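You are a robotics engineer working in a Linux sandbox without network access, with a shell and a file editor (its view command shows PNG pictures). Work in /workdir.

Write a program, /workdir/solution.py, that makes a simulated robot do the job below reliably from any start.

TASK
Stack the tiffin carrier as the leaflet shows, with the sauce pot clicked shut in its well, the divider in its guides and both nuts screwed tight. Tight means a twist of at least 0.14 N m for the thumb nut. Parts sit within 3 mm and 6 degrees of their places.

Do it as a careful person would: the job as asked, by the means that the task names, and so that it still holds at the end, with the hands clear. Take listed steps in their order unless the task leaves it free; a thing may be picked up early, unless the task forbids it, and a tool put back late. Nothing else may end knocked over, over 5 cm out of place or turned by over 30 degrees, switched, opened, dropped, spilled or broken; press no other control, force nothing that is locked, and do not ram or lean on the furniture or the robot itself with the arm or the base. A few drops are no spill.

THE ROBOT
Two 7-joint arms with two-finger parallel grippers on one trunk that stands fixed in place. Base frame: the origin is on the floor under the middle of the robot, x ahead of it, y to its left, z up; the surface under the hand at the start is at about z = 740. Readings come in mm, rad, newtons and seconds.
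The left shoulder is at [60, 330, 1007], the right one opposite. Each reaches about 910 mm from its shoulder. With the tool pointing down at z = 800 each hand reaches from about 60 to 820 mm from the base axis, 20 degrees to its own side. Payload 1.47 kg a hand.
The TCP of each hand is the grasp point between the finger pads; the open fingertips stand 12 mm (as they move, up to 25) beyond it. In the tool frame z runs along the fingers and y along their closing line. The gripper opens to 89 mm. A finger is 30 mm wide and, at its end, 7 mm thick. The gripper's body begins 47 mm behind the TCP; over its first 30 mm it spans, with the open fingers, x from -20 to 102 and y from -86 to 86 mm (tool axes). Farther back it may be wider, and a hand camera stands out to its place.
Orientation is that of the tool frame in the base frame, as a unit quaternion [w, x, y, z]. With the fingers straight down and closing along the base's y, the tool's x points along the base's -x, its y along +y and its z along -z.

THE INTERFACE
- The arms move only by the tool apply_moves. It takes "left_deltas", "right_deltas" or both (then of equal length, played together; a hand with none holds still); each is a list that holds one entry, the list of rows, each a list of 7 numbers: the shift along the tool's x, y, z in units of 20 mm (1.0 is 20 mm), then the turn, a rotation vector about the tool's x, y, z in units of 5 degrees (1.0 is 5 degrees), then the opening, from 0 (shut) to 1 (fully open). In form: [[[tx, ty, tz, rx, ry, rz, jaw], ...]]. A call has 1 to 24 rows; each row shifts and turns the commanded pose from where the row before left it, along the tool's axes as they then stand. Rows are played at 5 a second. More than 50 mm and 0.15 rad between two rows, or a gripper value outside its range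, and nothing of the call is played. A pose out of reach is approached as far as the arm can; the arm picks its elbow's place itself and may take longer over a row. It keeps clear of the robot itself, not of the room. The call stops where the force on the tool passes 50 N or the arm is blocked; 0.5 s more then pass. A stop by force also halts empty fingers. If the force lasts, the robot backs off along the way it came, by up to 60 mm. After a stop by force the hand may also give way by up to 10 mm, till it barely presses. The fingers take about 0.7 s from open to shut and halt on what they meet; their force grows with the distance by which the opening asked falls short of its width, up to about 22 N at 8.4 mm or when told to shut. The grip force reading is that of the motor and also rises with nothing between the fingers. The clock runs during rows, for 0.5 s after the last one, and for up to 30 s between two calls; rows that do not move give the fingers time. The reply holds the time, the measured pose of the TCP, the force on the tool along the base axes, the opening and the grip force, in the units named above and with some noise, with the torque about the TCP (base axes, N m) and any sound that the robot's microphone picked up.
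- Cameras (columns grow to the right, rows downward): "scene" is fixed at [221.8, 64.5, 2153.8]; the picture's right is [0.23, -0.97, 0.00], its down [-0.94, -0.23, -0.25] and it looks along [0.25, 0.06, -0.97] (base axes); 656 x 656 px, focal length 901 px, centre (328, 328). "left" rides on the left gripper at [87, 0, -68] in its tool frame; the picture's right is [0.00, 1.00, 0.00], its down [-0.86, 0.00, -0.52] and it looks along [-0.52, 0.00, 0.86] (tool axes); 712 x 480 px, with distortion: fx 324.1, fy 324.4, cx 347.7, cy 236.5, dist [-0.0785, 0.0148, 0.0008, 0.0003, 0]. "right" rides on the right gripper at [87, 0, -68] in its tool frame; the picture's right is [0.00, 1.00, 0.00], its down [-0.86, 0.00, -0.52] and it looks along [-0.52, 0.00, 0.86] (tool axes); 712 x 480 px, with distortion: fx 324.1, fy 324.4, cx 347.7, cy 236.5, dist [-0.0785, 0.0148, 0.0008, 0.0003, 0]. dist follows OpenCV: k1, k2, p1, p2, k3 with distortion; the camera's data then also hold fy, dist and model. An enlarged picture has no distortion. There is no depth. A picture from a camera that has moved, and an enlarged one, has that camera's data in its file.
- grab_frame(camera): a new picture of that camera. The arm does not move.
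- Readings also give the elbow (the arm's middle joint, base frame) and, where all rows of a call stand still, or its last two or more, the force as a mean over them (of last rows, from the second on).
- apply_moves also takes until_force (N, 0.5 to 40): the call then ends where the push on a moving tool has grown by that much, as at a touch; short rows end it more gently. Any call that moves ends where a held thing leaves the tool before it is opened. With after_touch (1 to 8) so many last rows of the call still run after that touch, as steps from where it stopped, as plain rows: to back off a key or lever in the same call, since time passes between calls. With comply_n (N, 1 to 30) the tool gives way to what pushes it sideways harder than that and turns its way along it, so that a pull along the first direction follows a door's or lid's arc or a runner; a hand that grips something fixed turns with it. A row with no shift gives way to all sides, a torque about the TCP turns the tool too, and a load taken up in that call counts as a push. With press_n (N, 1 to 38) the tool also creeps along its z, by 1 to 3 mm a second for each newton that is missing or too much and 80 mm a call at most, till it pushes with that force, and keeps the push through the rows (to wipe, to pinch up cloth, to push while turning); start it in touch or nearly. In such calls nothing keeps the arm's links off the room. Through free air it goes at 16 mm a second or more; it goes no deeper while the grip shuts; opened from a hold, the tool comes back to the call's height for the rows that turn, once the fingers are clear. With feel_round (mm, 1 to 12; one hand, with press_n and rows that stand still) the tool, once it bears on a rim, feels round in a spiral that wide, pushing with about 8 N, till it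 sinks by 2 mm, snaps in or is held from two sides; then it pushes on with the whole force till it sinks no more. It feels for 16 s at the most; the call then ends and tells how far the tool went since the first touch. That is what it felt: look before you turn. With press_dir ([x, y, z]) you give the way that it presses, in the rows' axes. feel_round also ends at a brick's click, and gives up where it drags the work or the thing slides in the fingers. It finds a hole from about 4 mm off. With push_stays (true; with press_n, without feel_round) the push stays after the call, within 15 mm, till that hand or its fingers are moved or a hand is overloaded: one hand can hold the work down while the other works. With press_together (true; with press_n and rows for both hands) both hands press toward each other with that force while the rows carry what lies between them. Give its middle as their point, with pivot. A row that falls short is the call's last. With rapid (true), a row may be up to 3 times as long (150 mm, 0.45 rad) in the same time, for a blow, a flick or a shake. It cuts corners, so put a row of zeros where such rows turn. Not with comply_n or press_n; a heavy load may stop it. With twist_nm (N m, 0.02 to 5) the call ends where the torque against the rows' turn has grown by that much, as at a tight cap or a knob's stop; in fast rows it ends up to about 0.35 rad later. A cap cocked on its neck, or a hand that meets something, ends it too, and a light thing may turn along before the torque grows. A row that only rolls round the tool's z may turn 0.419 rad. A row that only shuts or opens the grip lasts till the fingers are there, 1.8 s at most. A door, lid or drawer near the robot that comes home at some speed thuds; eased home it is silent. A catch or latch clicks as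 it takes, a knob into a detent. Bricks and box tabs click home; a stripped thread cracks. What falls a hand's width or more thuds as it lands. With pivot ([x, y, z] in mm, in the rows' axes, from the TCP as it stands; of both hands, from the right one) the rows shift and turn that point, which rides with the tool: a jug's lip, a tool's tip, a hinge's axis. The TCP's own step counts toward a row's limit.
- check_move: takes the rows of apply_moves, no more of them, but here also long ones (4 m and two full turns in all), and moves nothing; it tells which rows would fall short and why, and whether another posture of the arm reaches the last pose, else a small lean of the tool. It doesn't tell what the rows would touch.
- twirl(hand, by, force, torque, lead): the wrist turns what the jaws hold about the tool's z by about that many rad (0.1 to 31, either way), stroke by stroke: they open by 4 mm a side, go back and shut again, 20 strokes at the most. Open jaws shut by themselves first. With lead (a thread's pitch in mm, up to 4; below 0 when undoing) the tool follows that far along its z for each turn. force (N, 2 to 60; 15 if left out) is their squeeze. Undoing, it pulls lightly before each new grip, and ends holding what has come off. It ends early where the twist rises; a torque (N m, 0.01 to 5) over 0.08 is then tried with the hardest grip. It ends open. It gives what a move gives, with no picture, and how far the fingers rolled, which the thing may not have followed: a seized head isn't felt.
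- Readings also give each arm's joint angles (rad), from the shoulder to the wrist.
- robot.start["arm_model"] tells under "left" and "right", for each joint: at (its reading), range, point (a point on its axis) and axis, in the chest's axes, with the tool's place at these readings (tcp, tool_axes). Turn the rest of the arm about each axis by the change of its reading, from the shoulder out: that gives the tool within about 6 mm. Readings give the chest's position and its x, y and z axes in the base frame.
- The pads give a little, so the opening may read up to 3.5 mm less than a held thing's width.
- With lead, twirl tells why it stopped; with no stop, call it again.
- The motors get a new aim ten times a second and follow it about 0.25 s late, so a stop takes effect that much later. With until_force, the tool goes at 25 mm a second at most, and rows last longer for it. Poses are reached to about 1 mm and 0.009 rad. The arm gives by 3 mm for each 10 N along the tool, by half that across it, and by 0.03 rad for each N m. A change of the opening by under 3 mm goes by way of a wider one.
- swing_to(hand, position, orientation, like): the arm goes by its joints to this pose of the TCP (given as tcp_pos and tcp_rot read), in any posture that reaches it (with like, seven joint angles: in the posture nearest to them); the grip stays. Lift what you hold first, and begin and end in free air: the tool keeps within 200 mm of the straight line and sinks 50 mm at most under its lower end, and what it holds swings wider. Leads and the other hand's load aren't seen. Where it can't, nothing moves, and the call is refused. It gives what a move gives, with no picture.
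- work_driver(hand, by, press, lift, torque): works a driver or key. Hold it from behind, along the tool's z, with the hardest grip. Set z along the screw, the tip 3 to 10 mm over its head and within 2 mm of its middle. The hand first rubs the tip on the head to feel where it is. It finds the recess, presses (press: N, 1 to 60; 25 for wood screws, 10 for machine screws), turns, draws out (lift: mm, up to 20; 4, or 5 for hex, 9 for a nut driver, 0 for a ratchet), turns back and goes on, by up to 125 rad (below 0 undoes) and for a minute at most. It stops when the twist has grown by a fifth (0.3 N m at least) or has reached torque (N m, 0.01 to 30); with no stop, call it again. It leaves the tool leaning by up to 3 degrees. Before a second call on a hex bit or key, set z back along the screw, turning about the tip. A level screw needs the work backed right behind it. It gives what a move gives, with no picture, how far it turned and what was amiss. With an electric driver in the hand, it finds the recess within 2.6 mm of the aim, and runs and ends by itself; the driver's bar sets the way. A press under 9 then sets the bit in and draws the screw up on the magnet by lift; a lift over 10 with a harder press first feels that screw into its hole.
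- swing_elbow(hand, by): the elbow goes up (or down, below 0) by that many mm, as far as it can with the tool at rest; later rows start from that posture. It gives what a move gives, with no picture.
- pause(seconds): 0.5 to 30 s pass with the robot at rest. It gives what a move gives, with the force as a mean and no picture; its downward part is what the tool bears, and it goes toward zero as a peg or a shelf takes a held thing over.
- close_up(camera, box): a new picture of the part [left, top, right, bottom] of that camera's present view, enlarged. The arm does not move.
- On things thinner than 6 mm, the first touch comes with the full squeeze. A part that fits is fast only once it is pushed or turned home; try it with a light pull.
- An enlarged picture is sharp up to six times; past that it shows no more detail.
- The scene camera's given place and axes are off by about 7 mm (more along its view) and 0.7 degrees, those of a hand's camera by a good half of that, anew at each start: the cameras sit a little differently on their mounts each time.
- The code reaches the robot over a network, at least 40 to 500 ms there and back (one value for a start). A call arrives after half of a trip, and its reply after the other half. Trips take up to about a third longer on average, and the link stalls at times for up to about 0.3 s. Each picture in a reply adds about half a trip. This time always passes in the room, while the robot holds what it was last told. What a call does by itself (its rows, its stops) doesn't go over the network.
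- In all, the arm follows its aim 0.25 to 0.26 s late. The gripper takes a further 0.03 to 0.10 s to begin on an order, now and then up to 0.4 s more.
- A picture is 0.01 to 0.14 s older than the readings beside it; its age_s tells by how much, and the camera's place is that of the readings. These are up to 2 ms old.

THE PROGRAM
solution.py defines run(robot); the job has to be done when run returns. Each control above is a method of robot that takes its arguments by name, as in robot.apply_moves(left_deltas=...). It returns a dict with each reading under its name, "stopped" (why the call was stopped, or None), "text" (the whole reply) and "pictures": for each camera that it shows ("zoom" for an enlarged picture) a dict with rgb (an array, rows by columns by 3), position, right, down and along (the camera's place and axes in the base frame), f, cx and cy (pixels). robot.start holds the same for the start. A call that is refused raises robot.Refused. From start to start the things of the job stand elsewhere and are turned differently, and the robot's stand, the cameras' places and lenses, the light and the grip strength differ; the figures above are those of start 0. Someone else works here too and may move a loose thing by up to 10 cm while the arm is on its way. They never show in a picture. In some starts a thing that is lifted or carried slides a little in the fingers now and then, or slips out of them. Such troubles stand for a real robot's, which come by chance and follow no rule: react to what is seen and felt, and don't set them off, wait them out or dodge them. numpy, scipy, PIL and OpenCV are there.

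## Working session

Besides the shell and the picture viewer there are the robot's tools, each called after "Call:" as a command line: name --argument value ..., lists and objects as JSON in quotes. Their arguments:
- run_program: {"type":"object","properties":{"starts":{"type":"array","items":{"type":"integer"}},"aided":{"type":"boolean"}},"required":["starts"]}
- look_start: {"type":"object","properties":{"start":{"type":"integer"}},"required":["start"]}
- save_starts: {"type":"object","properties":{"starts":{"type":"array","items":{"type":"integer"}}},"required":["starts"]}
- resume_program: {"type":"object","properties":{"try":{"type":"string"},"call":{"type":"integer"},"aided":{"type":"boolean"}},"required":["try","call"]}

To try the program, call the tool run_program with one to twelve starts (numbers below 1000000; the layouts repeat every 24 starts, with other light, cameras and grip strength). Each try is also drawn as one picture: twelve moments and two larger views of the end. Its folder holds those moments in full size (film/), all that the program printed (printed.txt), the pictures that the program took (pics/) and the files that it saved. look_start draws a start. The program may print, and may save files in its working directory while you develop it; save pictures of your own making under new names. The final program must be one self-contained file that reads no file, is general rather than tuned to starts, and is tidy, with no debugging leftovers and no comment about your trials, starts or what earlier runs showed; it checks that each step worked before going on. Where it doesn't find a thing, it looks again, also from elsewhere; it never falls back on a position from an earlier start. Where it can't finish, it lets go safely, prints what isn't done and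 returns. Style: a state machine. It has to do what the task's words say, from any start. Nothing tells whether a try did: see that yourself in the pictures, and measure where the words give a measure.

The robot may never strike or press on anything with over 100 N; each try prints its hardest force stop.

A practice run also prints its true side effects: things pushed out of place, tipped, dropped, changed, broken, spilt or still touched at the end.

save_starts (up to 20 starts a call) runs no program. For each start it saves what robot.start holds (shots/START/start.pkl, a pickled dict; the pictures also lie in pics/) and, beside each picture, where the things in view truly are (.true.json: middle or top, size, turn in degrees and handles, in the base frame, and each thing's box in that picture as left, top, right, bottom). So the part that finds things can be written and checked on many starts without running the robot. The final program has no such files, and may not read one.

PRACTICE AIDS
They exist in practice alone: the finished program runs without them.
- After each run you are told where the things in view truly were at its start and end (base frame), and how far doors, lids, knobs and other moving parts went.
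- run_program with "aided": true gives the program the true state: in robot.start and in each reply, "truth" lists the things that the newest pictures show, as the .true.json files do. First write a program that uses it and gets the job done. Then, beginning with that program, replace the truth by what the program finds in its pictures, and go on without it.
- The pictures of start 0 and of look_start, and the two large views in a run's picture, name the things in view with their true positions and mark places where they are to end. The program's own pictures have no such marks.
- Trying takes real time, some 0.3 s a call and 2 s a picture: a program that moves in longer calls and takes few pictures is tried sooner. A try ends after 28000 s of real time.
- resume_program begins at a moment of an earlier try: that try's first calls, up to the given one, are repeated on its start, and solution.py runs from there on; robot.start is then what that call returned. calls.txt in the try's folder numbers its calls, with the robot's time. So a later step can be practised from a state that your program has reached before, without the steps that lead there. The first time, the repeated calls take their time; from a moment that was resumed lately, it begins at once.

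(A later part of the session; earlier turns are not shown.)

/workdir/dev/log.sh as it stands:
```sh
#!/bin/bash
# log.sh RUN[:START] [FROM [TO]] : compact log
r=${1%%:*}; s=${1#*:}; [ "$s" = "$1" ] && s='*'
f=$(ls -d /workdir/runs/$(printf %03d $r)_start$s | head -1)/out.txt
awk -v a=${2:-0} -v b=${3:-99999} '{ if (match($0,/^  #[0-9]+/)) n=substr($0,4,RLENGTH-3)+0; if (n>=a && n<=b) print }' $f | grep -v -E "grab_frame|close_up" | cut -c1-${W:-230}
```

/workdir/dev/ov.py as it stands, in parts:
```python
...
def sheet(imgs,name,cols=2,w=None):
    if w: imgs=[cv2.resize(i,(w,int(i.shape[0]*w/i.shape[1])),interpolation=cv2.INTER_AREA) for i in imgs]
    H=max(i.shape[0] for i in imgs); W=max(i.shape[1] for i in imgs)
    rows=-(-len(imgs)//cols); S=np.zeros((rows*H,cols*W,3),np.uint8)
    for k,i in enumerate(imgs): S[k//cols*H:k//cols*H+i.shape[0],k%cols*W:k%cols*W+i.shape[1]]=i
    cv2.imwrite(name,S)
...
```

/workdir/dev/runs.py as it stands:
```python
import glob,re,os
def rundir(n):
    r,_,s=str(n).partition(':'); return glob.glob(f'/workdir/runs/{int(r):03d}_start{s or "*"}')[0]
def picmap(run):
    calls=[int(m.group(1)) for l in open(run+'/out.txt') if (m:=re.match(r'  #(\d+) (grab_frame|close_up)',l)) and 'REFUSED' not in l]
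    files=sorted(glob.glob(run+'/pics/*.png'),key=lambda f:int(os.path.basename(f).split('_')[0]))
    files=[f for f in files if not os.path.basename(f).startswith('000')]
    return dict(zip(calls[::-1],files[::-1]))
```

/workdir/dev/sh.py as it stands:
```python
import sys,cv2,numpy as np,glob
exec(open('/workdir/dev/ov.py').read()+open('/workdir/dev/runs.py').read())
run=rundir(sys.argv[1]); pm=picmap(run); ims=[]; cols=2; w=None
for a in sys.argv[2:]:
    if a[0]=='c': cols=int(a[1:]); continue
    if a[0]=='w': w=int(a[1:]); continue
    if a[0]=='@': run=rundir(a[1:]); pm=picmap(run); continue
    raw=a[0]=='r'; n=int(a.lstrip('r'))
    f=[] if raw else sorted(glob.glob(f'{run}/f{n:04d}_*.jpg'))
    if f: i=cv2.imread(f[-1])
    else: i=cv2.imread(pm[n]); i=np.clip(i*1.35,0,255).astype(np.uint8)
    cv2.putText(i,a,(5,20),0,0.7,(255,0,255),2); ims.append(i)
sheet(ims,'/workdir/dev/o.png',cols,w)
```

```bash
cd /workdir; W=260 dev/log.sh 12:12 250 470 | head -190
```

```text
  #250 387s swing l [767.2, 139.8, 1024.7] w13.1 F[-0.4, -0.1, 0.1] M[0.01, 0.01, 0.01]  
  #251 388s apply1 l [766.8, 139.6, 1021.9] w13.1 F[-0.2, 0.7, -0.1] M[-0.05, 0.0, 0.03]  
  #252 389s pause l [766.8, 139.7, 1022.1] w13.1 F[-0.32, -0.31, 0.03] M[-0.01, -0.01, 0.0]  
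 SPOT #253 divider: 
  #254 391s apply1 l [767.1, 140.1, 1025.1] w13.1 F[0.0, -0.9, 0.3] M[-0.04, 0.03, -0.01]  
  #255 393s swing l [584.3, 332.8, 1025.2] w13.1 F[-0.4, 0.0, -0.4] M[0.0, 0.01, 0.02]  
  #256 394s apply1 l [584.2, 330.6, 1018.1] w13.1 F[0.3, -0.2, -0.2] M[-0.02, 0.04, 0.01]  
  #257 395s pause l [584.3, 330.9, 1017.9] w13.1 F[0.07, -0.18, 0.03] M[0.0, -0.01, 0.01]  
 SPOT #258 divider: [800. 124.]
  #259 397s apply1 l [584.8, 330.1, 1024.9] w13.1 F[-0.5, -0.1, 0.4] M[0.02, 0.0, 0.01]  
  #260 399s swing l [766.4, 134.8, 1024.7] w13.1 F[0.5, -0.4, 0.3] M[-0.01, 0.02, 0.0]  
  #261 400s apply1 l [766.0, 136.1, 1021.8] w13.1 F[0.3, -0.2, 0.8] M[-0.01, 0.01, 0.0]  
  #262 401s pause l [766.0, 136.3, 1022.2] w13.1 F[-0.04, -0.03, 0.15] M[-0.03, -0.03, -0.01]  
 FIT measure divider_edges #264 at [797.22 128.34 744.  ] yaw 73.2 tilt 0.0 moved [-3.11  4.36  0.  ] [ 0.    0.   -0.41] agree 0.93
== state_pick step 4 call 264 real 744
 PICK left lean 12 skew 12 at [790.08 130.49 785.06] heading 73 gap 26.4 relay None
  #265 403s apply2 l [766.0, 136.3, 1022.2] w20.6 F[-0.05, 0.48, -0.16] M[-0.02, 0.0, -0.02]  
  #266 404s apply1 l [766.8, 137.1, 1024.8] w20.6 F[1.2, -0.1, 0.6] M[0.01, 0.04, 0.05]  
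  #267 407s swing l [742.7, 143.5, 1025.3] w20.6 F[-0.7, -0.1, 0.6] M[0.0, 0.02, -0.02]  
  #268 410s apply8 l [779.4, 135.5, 838.3] w20.6 F[-0.3, -0.5, 0.6] M[0.04, 0.02, -0.02]  
  #269 411s pause l [779.1, 135.7, 838.0] w20.6 F[0.04, 0.02, -0.04] M[-0.01, 0.0, 0.01]  
 FIT measure divider_edges #270 at [796.8 127.5 744. ] yaw 73.2 tilt 0.0 moved [-0.41 -0.83  0.  ] [0.   0.   0.04] agree 0.91
  #271 412s apply2 l [781.7, 133.0, 819.1] w20.6 F[-0.1, 0.3, -0.8] M[0.0, -0.02, 0.0]  
  #272 415s apply8 l [790.0, 130.5, 784.3] w20.6 F[0.2, 0.6, 0.8] M[-0.03, -0.01, -0.01] {'until_force': 6} 
  #273 416s apply2 l [789.9, 130.3, 785.0] w2.9 F[-0.11, -0.26, 0.82] M[0.03, -0.01, 0.01]  
  #274 417s pause l [789.8, 130.3, 785.1] w2.9 F[-0.45, 0.15, 0.98] M[-0.04, 0.03, 0.03]  
 FIT take_hold divider_edges #275 at [797.92 126.69 744.13] yaw 73.6 tilt 12.0 moved [-0.08 -0.46  0.  ] [ 0.   -0.07  0.31] agree 0.83
 FIT read_hold divider_edges #275 at [797.67 126.26 744.51] yaw 73.1 tilt 12.1 moved [-0.25 -0.42  0.38] [0.16 2.28 0.  ] agree 0.90
  #276 420s apply4 l [785.1, 131.7, 808.7] w2.9 F[0.8, -0.3, -0.5] M[0.0, -0.01, -0.01]  
== state_align step 4 call 276 real 772
  #277 422s apply9 l [739.2, 145.2, 1022.6] w2.9 F[-0.4, 0.3, -0.6] M[-0.01, -0.02, -0.02]  
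  #278 424s swing l [618.7, 120.9, 1025.3] w2.9 F[-0.1, 0.4, -0.4] M[0.0, -0.01, -0.01]  
  #279 425s apply2 l [620.3, 122.2, 979.6] w2.9 F[0.6, -1.1, 0.3] M[-0.02, 0.0, -0.01]  
  #280 427s pause l [620.3, 122.3, 979.2] w2.9 F[-0.03, -0.06, 0.19] M[0.02, 0.01, 0.04]  
 FIT read_hold divider_edges #281 at [619.14 121.83 936.95] yaw 11.5 tilt 0.6 moved [ 0.18  0.06 -0.73] [ 0.11 -1.33  0.03] agree 0.90
 FIT state_align tin_edges #282 at [617.86 121.32 788.58] yaw -78.4 tilt 0.3 moved [-0.22  0.46  0.  ] [-0.   -0.   -0.04] agree 0.90
  #283 429s apply1 l [620.7, 122.5, 979.5] w2.9 F[0.8, 0.2, -0.2] M[0.0, -0.03, 0.0]  
== state_insert step 4 call 283 real 793
  #284 431s apply8 l [619.3, 122.5, 879.9] w2.9 F[-0.1, -0.3, -0.6] M[-0.01, 0.01, -0.02]  
  #285 432s pause l [619.3, 122.2, 880.4] w2.9 F[-0.06, 0.23, -0.17] M[0.01, -0.02, 0.0]  
 FIT read_hold divider_edges #286 at [617.05 121.49 837.21] yaw 11.7 tilt 1.1 moved [-0.1   0.04 -0.99] [-0.   -0.94 -0.06] agree 0.87
  #287 434s apply1 l [620.7, 121.0, 877.1] w2.9 F[0.3, 0.2, 0.3] M[0.0, -0.01, -0.01]  
  #288 436s apply9 l [620.9, 122.5, 869.2] w2.9 F[0.0, 1.2, -0.3] M[0.0, 0.0, -0.01] {'until_force': 3} 
entry False -4.340824901165206 31.659175098834794
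  #289 438s apply6 l [620.6, 122.1, 845.4] w2.9 F[0.1, -0.3, 0.2] M[0.01, 0.02, 0.03] {'until_force': 8, 'comply_n': 2} 
slide False 7.864476890330025
  #290 442s apply16 l [621.1, 122.3, 835.2] w2.9 F[0.1, 0.2, 2.1] M[0.06, -0.06, 0.02] {'until_force': 4.0} stopped in row 15: TOUCH 
  #291 443s pause l [620.0, 121.7, 835.3] w2.9 F[0.22, 0.21, 0.81] M[-0.03, -0.04, -0.02]  
seated at True -2.2293781423092014 snaps 0
  #293 445s apply2 l [620.1, 121.7, 835.3] w10.5 F[0.08, -0.01, 0.18] M[0.0, -0.01, 0.01]  
  #294 446s apply4 l [621.8, 120.6, 878.5] w10.5 F[-0.2, 0.5, 0.2] M[0.02, 0.01, 0.01]  
== state_check step 4 call 294 real 830
  #295 448s apply2 l [621.0, 119.6, 902.5] w10.5 F[1.0, 0.3, -0.7] M[-0.04, 0.0, -0.01]  
  #296 449s pause l [620.8, 119.5, 902.0] w10.5 F[0.18, -0.45, 0.14] M[0.02, 0.03, -0.01]  
 FIT state_check divider_edges #297 at [619.28 121.52 792.73] yaw 11.5 tilt 2.0 moved [ 1.42  0.2  -1.27] [ 0.17 -1.98 -0.08] agree 0.88
== state_find_part step 5 call 297 real 836
  #298 451s apply5 l [621.7, 120.7, 1023.8] w10.5 F[0.1, -0.6, -1.0] M[0.03, -0.01, -0.01]  
  #299 453s swing l [542.5, -50.4, 1024.9] w10.5 F[-0.2, -0.9, 0.7] M[0.0, 0.01, 0.02]  
  #300 454s apply1 l [542.1, -51.3, 1017.1] w10.5 F[-0.1, 0.3, -0.3] M[0.01, -0.04, 0.01]  
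  #301 455s pause l [542.1, -51.3, 1017.2] w10.5 F[-0.39, -0.11, 0.15] M[0.04, 0.01, 0.0]  
 SPOT #302 pink tin: [569. -74.]
 FIT measure tin_edges #303 at [568.93 -74.17 740.  ] yaw 94.8 tilt 0.0 moved [-0.07  0.33  0.  ] [0.   0.   0.84] agree 0.79
== state_pick step 5 call 303 real 848
 PICK left lean 0 skew 0 at [514.83 -78.75 788.95] heading -85 gap 57.9 relay None
  #304 458s apply2 l [542.1, -51.3, 1017.2] w22.7 F[-0.08, 0.03, -0.07] M[0.03, -0.02, 0.02]  
  #305 459s apply1 l [541.4, -52.8, 1024.9] w22.7 F[-1.2, 0.0, 0.8] M[0.0, -0.02, 0.0]  
  #306 461s swing l [514.5, -78.7, 1024.5] w22.7 F[-0.8, 0.1, 0.3] M[0.01, -0.01, 0.01]  
  #307 464s apply8 l [515.5, -79.3, 845.3] w22.7 F[-0.4, 0.8, -0.3] M[0.04, -0.01, 0.02]  
  #308 465s pause l [515.3, -79.1, 845.0] w22.7 F[0.36, 0.25, -0.03] M[-0.01, -0.03, 0.0]  
 FIT measure tin_edges #309 at [568.97 -73.59 740.  ] yaw 94.6 tilt 0.0 moved [0.04 0.58 0.  ] [ 0.    0.   -0.21] agree 1.00
  #310 466s apply2 l [515.0, -77.0, 823.2] w22.7 F[-0.1, 1.0, -0.5] M[0.01, 0.02, 0.0]  
  #311 468s apply7 l [515.6, -77.1, 789.6] w22.7 F[0.6, -0.1, -0.8] M[-0.02, 0.0, 0.02] {'until_force': 6} 
  #312 470s apply2 l [515.4, -77.3, 789.5] w4.8 F[-0.2, 0.0, 0.19] M[0.03, -0.01, -0.06]  
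  #313 471s pause l [515.4, -77.3, 789.5] w4.8 F[-0.04, -0.56, -0.14] M[-0.02, -0.01, -0.01]  
 FIT take_hold tin_edges #314 at [569.19 -72.87 740.  ] yaw 94.9 tilt 0.0 moved [0.21 0.72 0.  ] [0.   0.   0.27] agree 0.96
 FIT read_hold tin_edges #314 at [569.25 -72.89 739.94] yaw 94.9 tilt 0.1 moved [ 0.07 -0.01 -0.06] [-0.08  0.05 -0.01] agree 0.94
  #315 473s apply4 l [515.0, -77.0, 813.6] w4.8 F[-1.0, 0.0, -1.6] M[0.0, 0.07, -0.01]  
== state_align step 5 call 315 real 877
  #316 476s apply9 l [512.7, -77.3, 1024.8] w4.8 F[0.9, -0.5, -1.5] M[-0.04, 0.08, 0.02]  
  #317 478s swing l [676.9, 136.4, 1024.7] w4.8 F[-0.1, -0.3, -0.6] M[-0.03, 0.07, 0.0]  
  #318 479s apply2 l [683.4, 133.2, 988.9] w4.8 F[1.3, 0.6, -0.9] M[-0.02, 0.09, -0.03]  
  #319 480s pause l [682.9, 133.3, 987.1] w4.8 F[-0.08, 0.07, -1.67] M[-0.04, 0.08, 0.03]  
 FIT read_hold tin_edges #320 at [735.39 144.26 937.08] yaw 102.1 tilt 0.5 moved [-0.31 -0.19 -0.39] [0.47 0.11 0.02] agree 0.95
 FIT state_align posts #321 at [618.38 120.95 740.  ] yaw 102.1 tilt 0.0 moved [ 0.35 -0.53  0.  ] [0.   0.   0.02] agree 0.88
  #322 484s apply5 l [565.4, 109.0, 988.0] w4.8 F[0.4, -0.4, -1.4] M[0.0, 0.09, -0.03]  
== state_insert step 5 call 322 real 903
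  #323 485s apply4 l [565.7, 109.2, 945.2] w4.8 F[0.4, -0.1, -1.5] M[0.02, 0.06, 0.0]  
  #324 486s pause l [565.7, 109.2, 945.4] w4.8 F[0.05, 0.13, -1.59] M[0.0, 0.06, -0.01]  
 FIT read_hold tin_edges #325 at [618.38 120.05 895.45] yaw 102.2 tilt 0.4 moved [-0.28 -0.17 -0.45] [0.48 0.11 0.16] agree 0.96
  #326 489s apply2 l [565.5, 110.2, 940.3] w4.8 F[0.1, -0.2, -1.4] M[0.0, 0.11, 0.0]  
  #327 492s apply10 l [566.1, 109.9, 930.6] w4.8 F[0.3, -0.2, -1.8] M[-0.02, 0.07, -0.01] {'until_force': 3} 
entry False -5.386173852956745 49.113826147043255
  #328 494s apply11 l [565.7, 110.4, 888.3] w4.8 F[-0.3, 0.5, -1.4] M[-0.04, 0.06, 0.0] {'until_force': 8, 'comply_n': 2} 
slide False 7.140700036013641
  #329 498s apply15 l [565.5, 109.8, 880.9] w4.8 F[0.1, 0.0, -0.1] M[0.02, 0.03, 0.01] {'until_force': 4.0} stopped in row 11: TOUCH 
  #330 499s pause l [565.1, 110.4, 881.3] w4.8 F[0.49, -0.74, -0.34] M[-0.04, 0.0, -0.06]  
seated at True 0.18727189583955806 snaps 0
  #332 500s apply2 l [565.1, 110.4, 881.2] w12.9 F[-0.27, -0.2, 0.1] M[-0.02, -0.05, -0.03]  
  #333 502s apply4 l [564.7, 112.0, 926.4] w12.9 F[0.0, -0.1, 0.1] M[-0.01, 0.05, 0.03]  
== state_check step 5 call 333 real 960
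  #334 503s apply2 l [564.9, 113.7, 951.4] w12.9 F[-0.3, 0.5, -0.1] M[0.0, -0.02, 0.0]  
  #335 504s pause l [564.8, 113.5, 951.0] w12.9 F[-0.14, -0.18, 0.06] M[-0.04, -0.03, 0.04]  
 FIT state_check tin_edges #336 at [621.86 121.91 827.46] yaw 101.7 tilt 0.4 moved [ 3.47  0.96 -4.54] [-0.1   0.43 -0.44] agree 0.60
== state_find_part step 6 call 336 real 966
  #337 506s apply3 l [566.3, 114.1, 1023.7] w12.9 F[-0.3, 0.7, -0.2] M[0.05, -0.03, 0.0]  
  #338 508s swing l [688.2, -34.2, 1025.1] w12.9 F[0.2, 0.5, 0.6] M[-0.03, -0.02, -0.01]  
  #339 509s apply1 l [687.1, -34.2, 1017.9] w12.9 F[0.5, -0.3, -0.3] M[0.0, 0.0, 0.04]  
  #340 510s pause l [687.2, -34.3, 1018.4] w12.9 F[0.13, -0.17, 0.33] M[-0.01, 0.0, 0.03]  
 SPOT #341 lid: [713. -52.]
 FIT measure lid_edges #342 at [713.24 -52.8  740.  ] yaw 90.0 tilt 0.0 moved [ 0.24 -0.8   0.  ] [0. 0. 0.] agree 1.00
  #343 513s apply1 l [687.0, -33.6, 1025.7] w12.9 F[0.1, 0.7, 0.0] M[0.02, -0.03, 0.0]  
  #344 515s swing l [552.8, -36.7, 1024.7] w12.9 F[0.0, 0.4, -1.0] M[-0.02, -0.03, 0.02]  
  #345 516s apply1 l [553.2, -38.3, 1018.7] w12.9 F[0.2, -0.1, 0.0] M[0.01, -0.02, 0.0]  
  #346 517s pause l [553.2, -38.1, 1018.7] w12.9 F[-0.26, 0.21, -0.04] M[0.02, -0.01, -0.03]  
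== state_pick step 6 call 347 real 989
 PICK right lean 0 skew 0 at [713.24 -52.8  773.69] heading 30 gap 42.0 relay [580. -60.]
  #348 519s apply1 l [553.0, -37.8, 1024.5] w12.9 F[0.6, 0.5, 0.4] M[0.0, 0.01, 0.01]  
  #349 522s swing l [329.8, 260.0, 1059.9] w12.9 F[1.1, 0.0, 0.1] M[0.0, 0.01, 0.01]  
  #350 524s apply2 r [269.9, -480.0, 1059.8] w51.8 F[-0.17, 0.03, -0.28] M[-0.01, -0.03, 0.04]  
  #351 526s swing r [465.1, -277.2, 1042.0] w51.8 F[0.7, 0.0, 1.2] M[0.03, -0.01, 0.0]  
  #352 528s swing r [660.7, -74.9, 1025.2] w51.8 F[0.7, -0.1, -0.7] M[-0.02, -0.02, 0.02]  
  #353 530s apply8 r [710.8, -54.4, 830.0] w51.8 F[0.1, 0.3, 1.1] M[-0.05, -0.02, -0.01]  
  #354 532s pause r [710.5, -54.5, 827.8] w51.8 F[0.06, -0.03, -0.15] M[-0.01, 0.0, -0.03]  
 FIT measure lid_edges #355 at [713.15 -51.95 740.  ] yaw 90.0 tilt 0.0 moved [-0.09  0.84  0.  ] [0. 0. 0.] agree 0.84
  #356 533s apply2 r [713.0, -51.8, 808.6] w51.8 F[-0.1, -0.4, 0.9] M[0.01, -0.04, -0.01]  
  #357 536s apply7 r [713.1, -51.0, 773.0] w51.8 F[-0.2, -0.5, -0.3] M[0.03, 0.0, 0.03] {'until_force': 6} 
  #358 537s apply2 r [713.4, -51.2, 774.6] w34.0 F[0.28, 0.06, 1.54] M[-0.04, 0.01, -0.01]  
  #359 539s pause r [713.4, -51.2, 774.6] w34.0 F[0.71, 0.33, 2.69] M[0.02, 0.0, -0.01]  
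 FIT take_hold lid_edges #360 at [712.89 -51.13 740.  ] yaw 90.0 tilt 0.0 moved [-0.26  0.83  0.  ] [0. 0. 0.] agree 0.86
 FIT read_hold lid_edges #360 at [712.58 -51.32 739.69] yaw 90.0 tilt 0.2 moved [-0.32 -0.19 -0.31] [ 0.12  0.1  -0.  ] agree 0.88
  #361 541s apply4 r [713.2, -51.4, 798.9] w34.0 F[-0.3, -0.2, -1.3] M[0.01, 0.04, -0.01]  
== state_set_down step 6 call 361 real 1025
  #362 544s apply10 r [660.7, -72.2, 1023.0] w34.0 F[-0.3, -0.3, -1.8] M[-0.02, 0.01, 0.0]  
  #363 545s swing r [579.5, -60.0, 1024.9] w34.0 F[0.1, 0.0, -1.8] M[0.0, 0.04, 0.0]  
  #364 547s apply8 r [580.6, -61.4, 834.9] w34.0 F[-0.1, 0.5, -1.3] M[-0.01, 0.02, 0.0]  
  #365 549s pause r [580.7, -61.4, 836.0] w34.0 F[-0.13, -0.14, -0.97] M[0.03, -0.02, 0.02]  
 FIT read_hold lid_edges #366 at [580.01 -61.47 801.11] yaw 90.0 tilt 0.2 moved [0.13 0.04 0.02] [ 0.04 -0.02  0.  ] agree 0.84
  #367 552s apply11 r [581.1, -60.1, 780.7] w34.0 F[0.2, 1.1, -2.1] M[0.0, 0.02, 0.07] {'until_force': 5} 
  #368 555s apply11 r [581.9, -60.6, 774.5] w34.0 F[0.4, 1.0, 0.6] M[-0.03, -0.01, -0.01] {'until_force': 2} stopped in row 11: TOUCH 
  #369 556s apply2 r [581.7, -59.7, 774.7] w52.1 F[0.29, -0.27, 0.05] M[0.01, 0.02, 0.03]  
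  #370 558s apply4 r [582.4, -61.0, 818.4] w52.1 F[0.4, 0.3, -0.4] M[0.0, 0.01, -0.01]  
== state_find_part step 6 call 370 real 1054
  #371 560s apply9 r [582.7, -63.2, 1025.8] w52.1 F[-0.5, -0.5, 0.1] M[0.0, 0.02, 0.0]  
  #372 563s swing r [269.6, -479.9, 1059.8] w52.1 F[-0.2, -0.4, -0.3] M[0.0, 0.03, 0.0]  
  #373 566s swing l [553.3, -37.5, 1025.0] w12.9 F[-0.7, 0.4, -0.8] M[0.01, 0.01, 0.01]  
  #374 567s apply1 l [552.0, -36.5, 1019.2] w12.9 F[-0.9, -0.2, 0.4] M[-0.01, 0.03, -0.03]  
  #375 568s pause l [551.9, -36.5, 1019.1] w12.9 F[-0.07, -0.02, -0.07] M[0.0, -0.02, -0.01]  
 SPOT #376 lid: [581. -60.]
 FIT measure lid_edges #377 at [581.8  -60.79 740.  ] yaw 180.0 tilt 0.0 moved [ 0.8  -0.54  0.  ] [0. 0. 0.] agree 1.00
== state_pick step 6 call 377 real 1069
 PICK left lean 0 skew 0 at [581.8  -60.79 773.69] heading -15 gap 35.7 relay None
  #378 571s apply2 l [551.9, -36.5, 1019.1] w52.1 F[0.02, -0.21, 0.16] M[-0.01, -0.03, 0.01]  
  #379 572s apply1 l [551.5, -34.8, 1026.4] w52.1 F[-0.1, -0.1, 0.4] M[-0.02, 0.02, 0.0]  
  #380 574s swing l [579.0, -58.6, 1024.7] w52.1 F[0.0, -0.1, -0.3] M[0.0, 0.01, 0.0]  
  #381 576s apply8 l [581.5, -60.5, 828.8] w52.1 F[0.4, 0.6, -0.6] M[0.03, 0.04, 0.04]  
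  #382 578s pause l [580.8, -59.5, 828.9] w52.1 F[0.07, -0.08, 0.23] M[0.0, 0.0, 0.01]  
 FIT measure lid_edges #383 at [581.26 -60.56 740.  ] yaw 180.0 tilt 0.0 moved [-0.54  0.23  0.  ] [0. 0. 0.] agree 0.86
  #384 579s apply2 l [581.7, -61.7, 810.6] w52.1 F[0.6, 0.4, 1.0] M[-0.03, -0.02, -0.03]  
  #385 582s apply8 l [580.6, -61.9, 774.3] w52.1 F[0.1, -0.3, 0.7] M[0.02, -0.03, 0.0] {'until_force': 6} 
  #386 583s apply2 l [580.6, -61.9, 774.7] w33.9 F[0.16, -0.13, 0.11] M[0.06, -0.02, -0.01]  
  #387 584s pause l [580.6, -61.9, 774.7] w33.9 F[0.14, -0.1, 0.31] M[0.05, -0.03, -0.03]  
 FIT take_hold lid_edges #388 at [581.15 -62.17 740.  ] yaw 180.0 tilt 0.0 moved [-0.11 -1.6   0.  ] [0. 0. 0.] agree 0.86
 FIT read_hold lid_edges #388 at [581.01 -62.18 739.79] yaw 180.0 tilt 0.1 moved [-0.14 -0.01 -0.21] [-0.11 -0.06 -0.  ] agree 0.84
  #389 587s apply4 l [581.8, -62.2, 800.3] w33.9 F[-0.1, 0.2, -1.0] M[0.0, 0.0, -0.03]  
== state_align step 6 call 389 real 1091
  #390 590s apply9 l [578.1, -60.1, 1027.0] w33.9 F[-0.2, 0.3, -1.0] M[0.04, 0.03, -0.01]  
  #391 591s swing l [570.0, 5.4, 1025.2] w33.9 F[-0.4, -0.2, -0.3] M[0.0, 0.0, 0.0]  
  #392 592s apply3 l [569.5, 4.0, 972.7] w33.9 F[-0.1, -0.6, -1.4] M[0.01, -0.05, 0.0]  
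  #393 594s pause l [569.6, 4.2, 972.4] w33.9 F[0.04, -0.17, -0.92] M[-0.01, -0.01, 0.02]  
 FIT read_hold lid_edges #394 at [570.08   4.19 937.46] yaw -167.9 tilt 0.5 moved [ 0.02 -0.02 -0.03] [-0.05 -0.01 -0.  ] agree 0.87
 FIT state_align tin_edges #395 at [618.74 123.36 827.46] yaw 102.9 tilt 0.4 moved [-3.11  1.45  0.  ] [-0.01 -0.    1.26] agree 0.55
  #396 596s apply6 l [617.8, 121.9, 973.4] w33.9 F[-0.6, 0.0, -1.1] M[0.02, -0.01, 0.02]  
== state_insert step 6 call 396 real 1111
  #397 598s apply5 l [617.4, 123.4, 920.3] w33.9 F[0.3, -0.8, -1.0] M[0.03, 0.03, 0.02]  
  #398 600s pause l [617.4, 123.4, 919.9] w33.9 F[-0.33, -0.07, -1.11] M[0.01, 0.04, -0.03]  
 FIT read_hold lid_edges #399 at [617.93 123.39 885.02] yaw -167.0 tilt 0.6 moved [ 0.14 -0.03  0.03] [-0.1  -0.13 -0.  ] agree 0.82
  #400 601s apply2 l [617.5, 123.3, 916.5] w33.9 F[-0.3, -0.2, -0.6] M[-0.01, 0.02, 0.02]  
  #401 604s apply10 l [617.6, 124.1, 908.1] w33.9 F[0.4, 0.7, -0.4] M[-0.03, -0.06, 0.03] {'until_force': 3} 
entry False -3.6003558742836503 -0.6003558742836503
  #402 606s apply7 l [617.6, 124.0, 907.6] w33.9 F[-1.1, 0.1, 0.8] M[0.01, -0.03, 0.02] {'until_force': 4.0} stopped in row 5: TOUCH 
  #403 607s pause l [617.6, 124.0, 907.6] w33.9 F[-0.79, -0.4, 0.69] M[0.02, -0.02, 0.0]  
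seated at True -1.1013882656820897 snaps 0
  #405 609s apply2 l [617.6, 124.1, 907.6] w42.0 F[-0.2, -0.08, -0.06] M[0.0, 0.0, -0.02]  
  #406 610s apply4 l [616.5, 124.6, 952.9] w42.0 F[0.2, 0.5, 1.0] M[-0.02, 0.03, 0.0]  
== state_check step 6 call 406 real 1153
  #407 611s apply2 l [615.6, 125.2, 979.0] w42.0 F[-0.5, 0.2, -0.6] M[0.03, -0.03, -0.02]  
  #408 612s pause l [615.5, 125.0, 978.5] w42.0 F[0.13, -0.04, -0.03] M[0.02, -0.01, 0.02]  
 FIT state_check lid_edges #409 at [618.3  123.99 872.55] yaw -167.1 tilt 0.4 moved [-0.44  0.63 -1.45] [-0.44  0.1  -0.  ] agree 0.89
== state_find_part step 7 call 409 real 1158
  #410 614s apply2 l [617.5, 125.6, 1025.6] w42.0 F[-0.4, 0.7, 0.6] M[0.0, -0.05, -0.02]  
```

```bash
cd /workdir; ls runs/012_start12 | grep -v -E '^(f0|s[0-9]|room)' ; ls runs/012_start12/film start0/pics; ls runs/003_start0/pics | head -50; ls runs/004_start0/pics | head -30
```

```text
calls.txt
film
film.png
fits.pkl
out.txt
pics
printed.txt
solution.py
runs/012_start12/film:
00_0s.png
01_40s.png
02_88s.png
03_113s.png
04_166s.png
05_209s.png
06_291s.png
07_364s.png
08_499s.png
09_617s.png
10_803s.png
11_888s.png

start0/pics:
000_left.json
000_left.png
000_right.json
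000_right.png
000_scene.json
000_scene.png
000_left.json
000_left.png
000_right.json
000_right.png
000_scene.json
000_scene.png
001_zoom.json
001_zoom.png
002_zoom.json
002_zoom.png
003_zoom.json
003_zoom.png
004_zoom.json
004_zoom.png
005_zoom.json
005_zoom.png
006_zoom.json
006_zoom.png
007_zoom.json
007_zoom.png
008_zoom.json
008_zoom.png
009_zoom.json
009_zoom.png
010_zoom.json
010_zoom.png
011_left.json
011_left.png
000_left.json
000_left.png
000_right.json
000_right.png
000_scene.json
000_scene.png
003_zoom.json
003_zoom.png
007_zoom.json
007_zoom.png
010_zoom.json
010_zoom.png
012_zoom.json
012_zoom.png
014_zoom.json
014_zoom.png
017_zoom.json
017_zoom.png
018_right.json
018_right.png
```

View /workdir/start0/pics/000_scene.png

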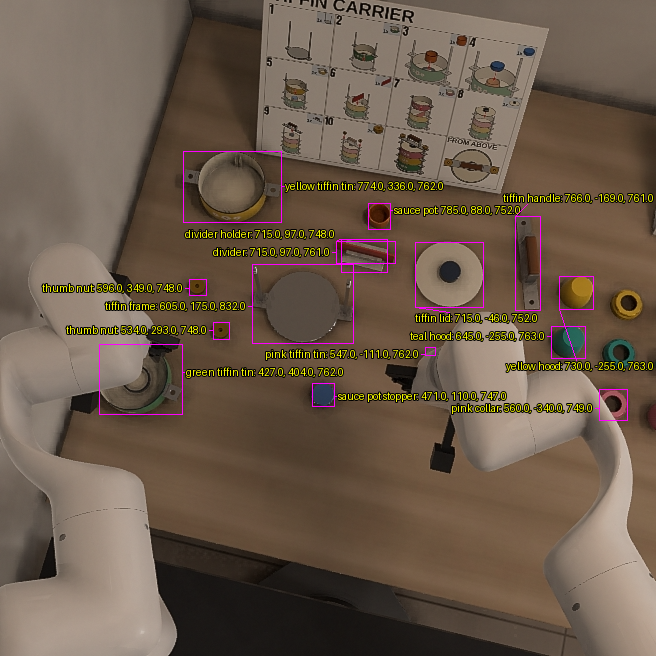

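```bash
cd /workdir; python3 - <<'E'
import cv2,numpy as np,glob
exec(open('dev/ov.py').read())
ims=[cv2.imread(f) for f in sorted(glob.glob('runs/003_start0/pics/*zoom.png'))]
print([i.shape for i in ims])
ims=[np.clip(i*1.5,0,255).astype(np.uint8) for i in ims]
sheet(ims,'dev/o.png',4,400)
ims=[np.clip(cv2.imread(f'shots/{n}/pics/000_scene.png')[0:260,220:620]*1.5,0,255).astype(np.uint8) for n in range(0,24,2)]
sheet(ims,'dev/o2.png',4)
E
```

```text
[(656, 656, 3), (656, 656, 3), (656, 656, 3), (656, 656, 3), (656, 656, 3), (656, 656, 3), (656, 656, 3), (656, 656, 3), (656, 656, 3), (656, 656, 3)]
```

View /workdir/dev/o.png

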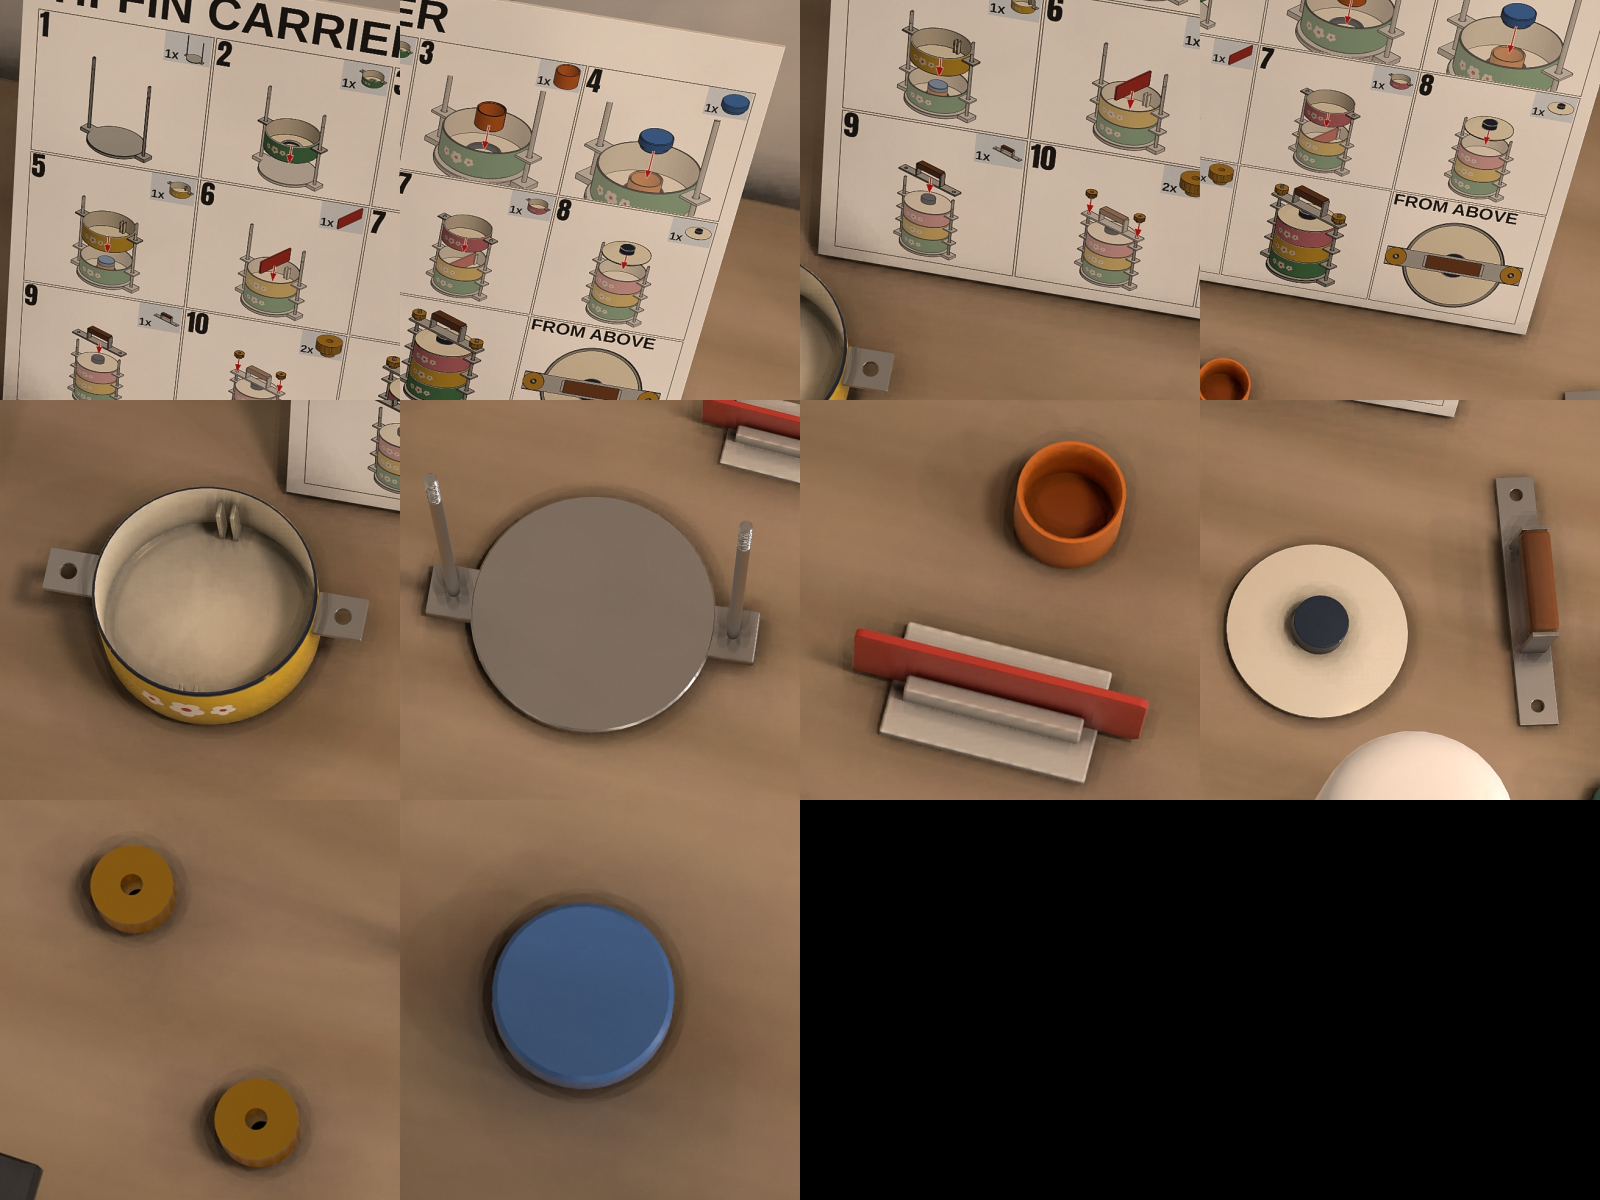

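View /workdir/dev/o2.png

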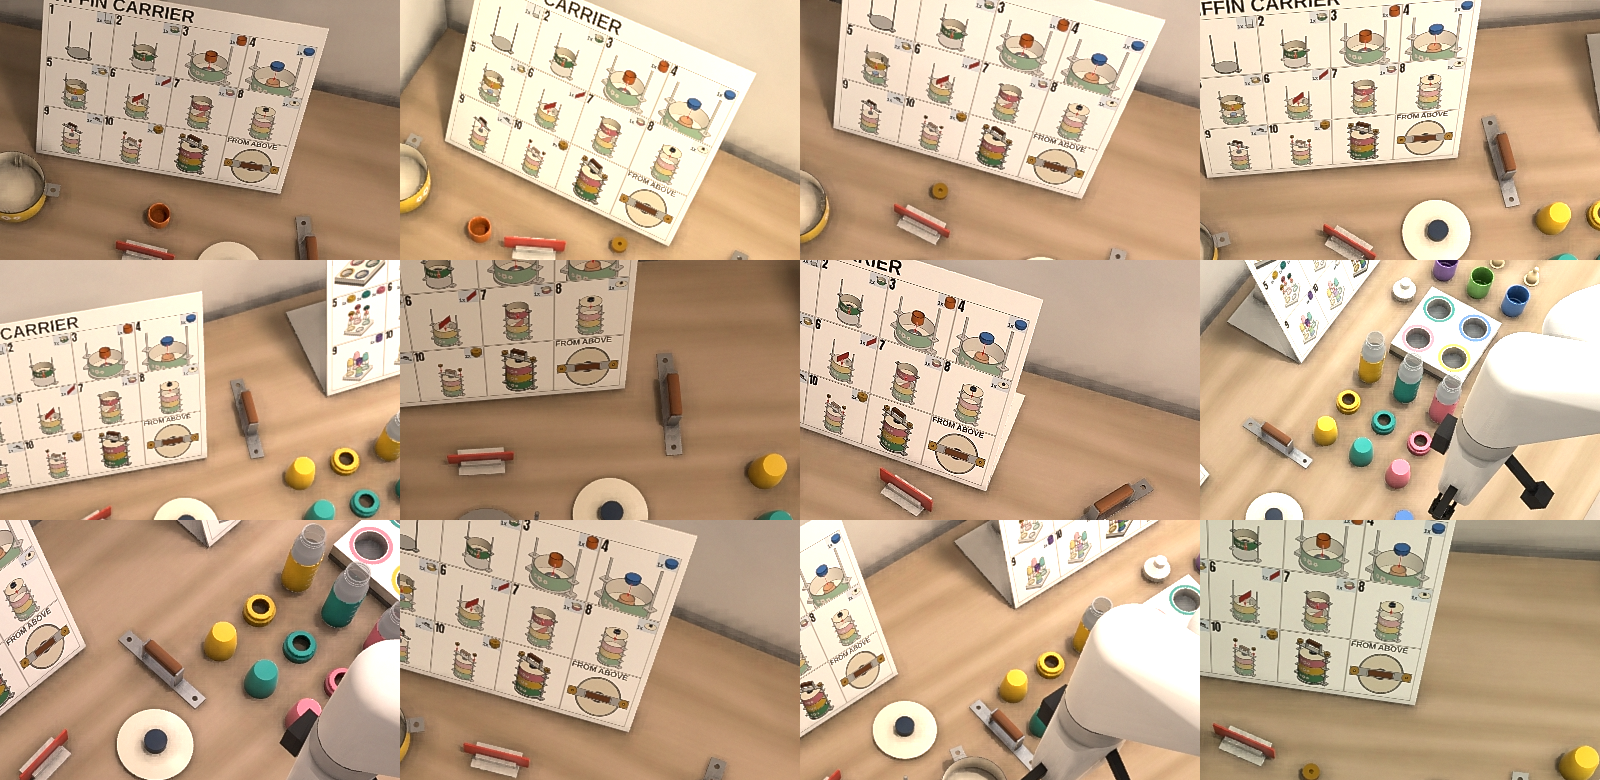

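```bash
cd /workdir; grep -n "close_up" runs/012_start12/out.txt | head -24 | tr '\n' ' '; python3 - <<'E'
import re
calls=[int(m.group(1)) for l in open('/workdir/runs/012_start12/out.txt') if (m:=re.match(r'  #(\d+) close_up',l))]
print(calls[:22])
import subprocess
subprocess.run(['python3','dev/sh.py','12:12']+[f'r{c}' for c in calls[2:10]+calls[11:19]]+['c4','w400'])
E
```

```text
50:  #18 close_up [219, 151, 476, 324] 60:  #24 close_up [251, 169, 445, 300] 66:  #28 close_up [212, 141, 470, 314] 69:  #31 close_up [140, 66, 556, 346] 72:  #34 close_up [216, 135, 480, 314] 75:  #37 close_up [254, 165, 449, 296] 78:  #40 close_up [233, 159, 463, 314] 81:  #43 close_up [148, 92, 537, 354] 84:  #46 close_up [202, 140, 491, 335] 87:  #49 close_up [216, 127, 493, 314] 95:  #55 close_up [245, 167, 454, 307] 102:  #61 close_up [133, 80, 561, 369] 105:  #64 close_up [135, 61, 559, 347] 108:  #67 close_up [237, 164, 456, 311] 111:  #70 close_up [249, 163, 447, 296] 114:  #73 close_up [202, 140, 495, 338] 117:  #76 close_up [135, 61, 559, 348] 120:  #79 close_up [214, 148, 481, 327] 123:  #82 close_up [253, 165, 447, 295] 133:  #89 close_up [225, 157, 479, 328] 142:  #95 close_up [252, 173, 447, 305] 151:  #101 close_up [0, 40, 483, 366] 157:  #106 close_up [0, 18, 647, 455] 166:  #112 close_up [0, 16, 662, 463] [18, 24, 28, 31, 34, 37, 40, 43, 46, 49, 55, 61, 64, 67, 70, 73, 76, 79, 82, 89, 95, 101]
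```

View /workdir/dev/o.png

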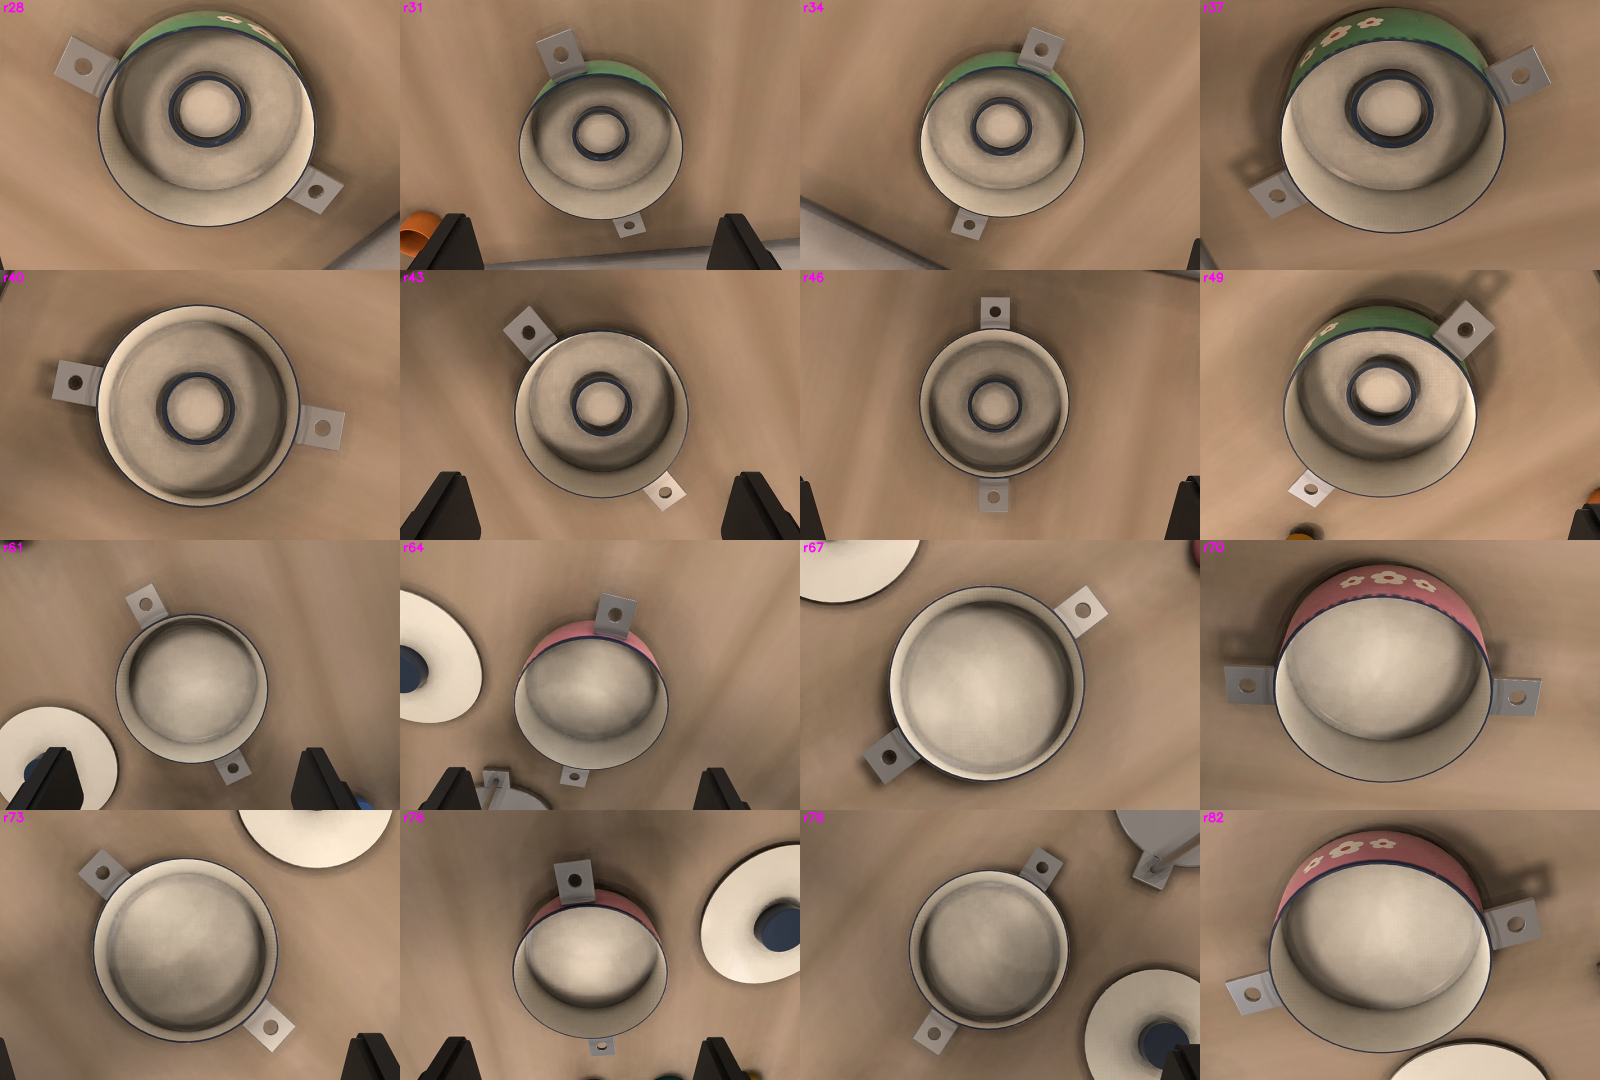

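```bash
cd /workdir; for s in 2 5 11 12 15; do echo "-- $s"; grep -n -E "seated at|heard" runs/012_start$s/out.txt | cut -c1-210 | head -14; done; grep -h "FIT state_check" runs/012_*/out.txt | cut -c18-150
```

```text
-- 2
-- 5
-- 11
178:seated at True 0.2559582411474821 snaps 0
232:seated at True -0.10352342359306022 snaps 0
321:  #217 295s apply10 l [653.4, 140.5, 801.8] w35.9 F[-1.3, -0.1, 11.0] M[0.0, 0.07, 0.0] {'until_force': 12.0} heard: snap
323:seated at False 0.012580483310671298 snaps 1
-- 12
184:seated at True -0.3654224523352241 snaps 0
243:seated at True 0.09382140454772525 snaps 0
296:  #202 317s apply10 l [620.0, 122.6, 801.9] w35.8 F[-0.1, 1.2, 0.7] M[0.02, -0.03, 0.0] {'until_force': 12.0} heard: snap | stopped in row 10: TOUCH 
298:seated at True -0.0005582989192589594 snaps 1
355:seated at True -1.600069903511212 snaps 0
423:seated at True -2.2293781423092014 snaps 0
480:seated at True 0.18727189583955806 snaps 0
580:seated at True -1.1013882656820897 snaps 0
-- 15
216:seated at True 0.3535447210500706 snaps 0
272:seated at True 0.3016186789817539 snaps 0
326:  #228 334s apply10 l [628.5, 162.3, 802.4] w35.3 F[-2.8, 1.2, 10.8] M[0.12, 0.17, -0.01] {'until_force': 12.0} heard: snap
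328:seated at False -0.29787858237853015 snaps 1
tin_edges #123 at [652.86 138.41 748.25] yaw 94.6 tilt 0.1 moved [ 1.1  -1.12  0.25] [0.11 0.03 0.06] agree 0.88
pot_edges #160 at [653.68 139.03 752.06] yaw 154.7 tilt 0.0 moved [ 0.85 -0.13  0.06] [-0.04  0.03 -0.  ] agree 0.88
tin_edges #129 at [618.79 121.63 747.79] yaw -78.2 tilt 0.4 moved [ 0.54  0.46 -0.21] [ 0.16 -0.35 -0.1 ] agree 0.82
pot_edges #171 at [619.03 122.9  751.67] yaw 117.3 tilt 0.5 moved [-0.03  1.55 -0.33] [-0.52 -0.18 -0.  ] agree 0.89
stopper_edges #209 at [618.84 122.53 770.77] yaw 72.3 tilt 2.3 moved [-0.78 -0.58  0.07] [ 2.27 -0.18 -0.  ] agree 0.99
tin_edges #248 at [618.08 120.86 788.58] yaw -78.3 tilt 0.3 moved [ 0.05 -0.62 -1.42] [ 0.26 -0.1  -0.42] agree 0.92
divider_edges #297 at [619.28 121.52 792.73] yaw 11.5 tilt 2.0 moved [ 1.42  0.2  -1.27] [ 0.17 -1.98 -0.08] agree 0.88
tin_edges #336 at [621.86 121.91 827.46] yaw 101.7 tilt 0.4 moved [ 3.47  0.96 -4.54] [-0.1   0.43 -0.44] agree 0.60
lid_edges #409 at [618.3  123.99 872.55] yaw -167.1 tilt 0.4 moved [-0.44  0.63 -1.45] [-0.44  0.1  -0.  ] agree 0.89
tin_edges #157 at [628.78 163.   747.49] yaw 88.9 tilt 0.1 moved [ 0.58  0.41 -0.51] [ 0.05 -0.11 -0.01] agree 0.90
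pot_edges #196 at [626.96 162.64 751.29] yaw 73.7 tilt 0.4 moved [-1.33 -0.5  -0.71] [0.38 0.2  0.  ] agree 0.98
```

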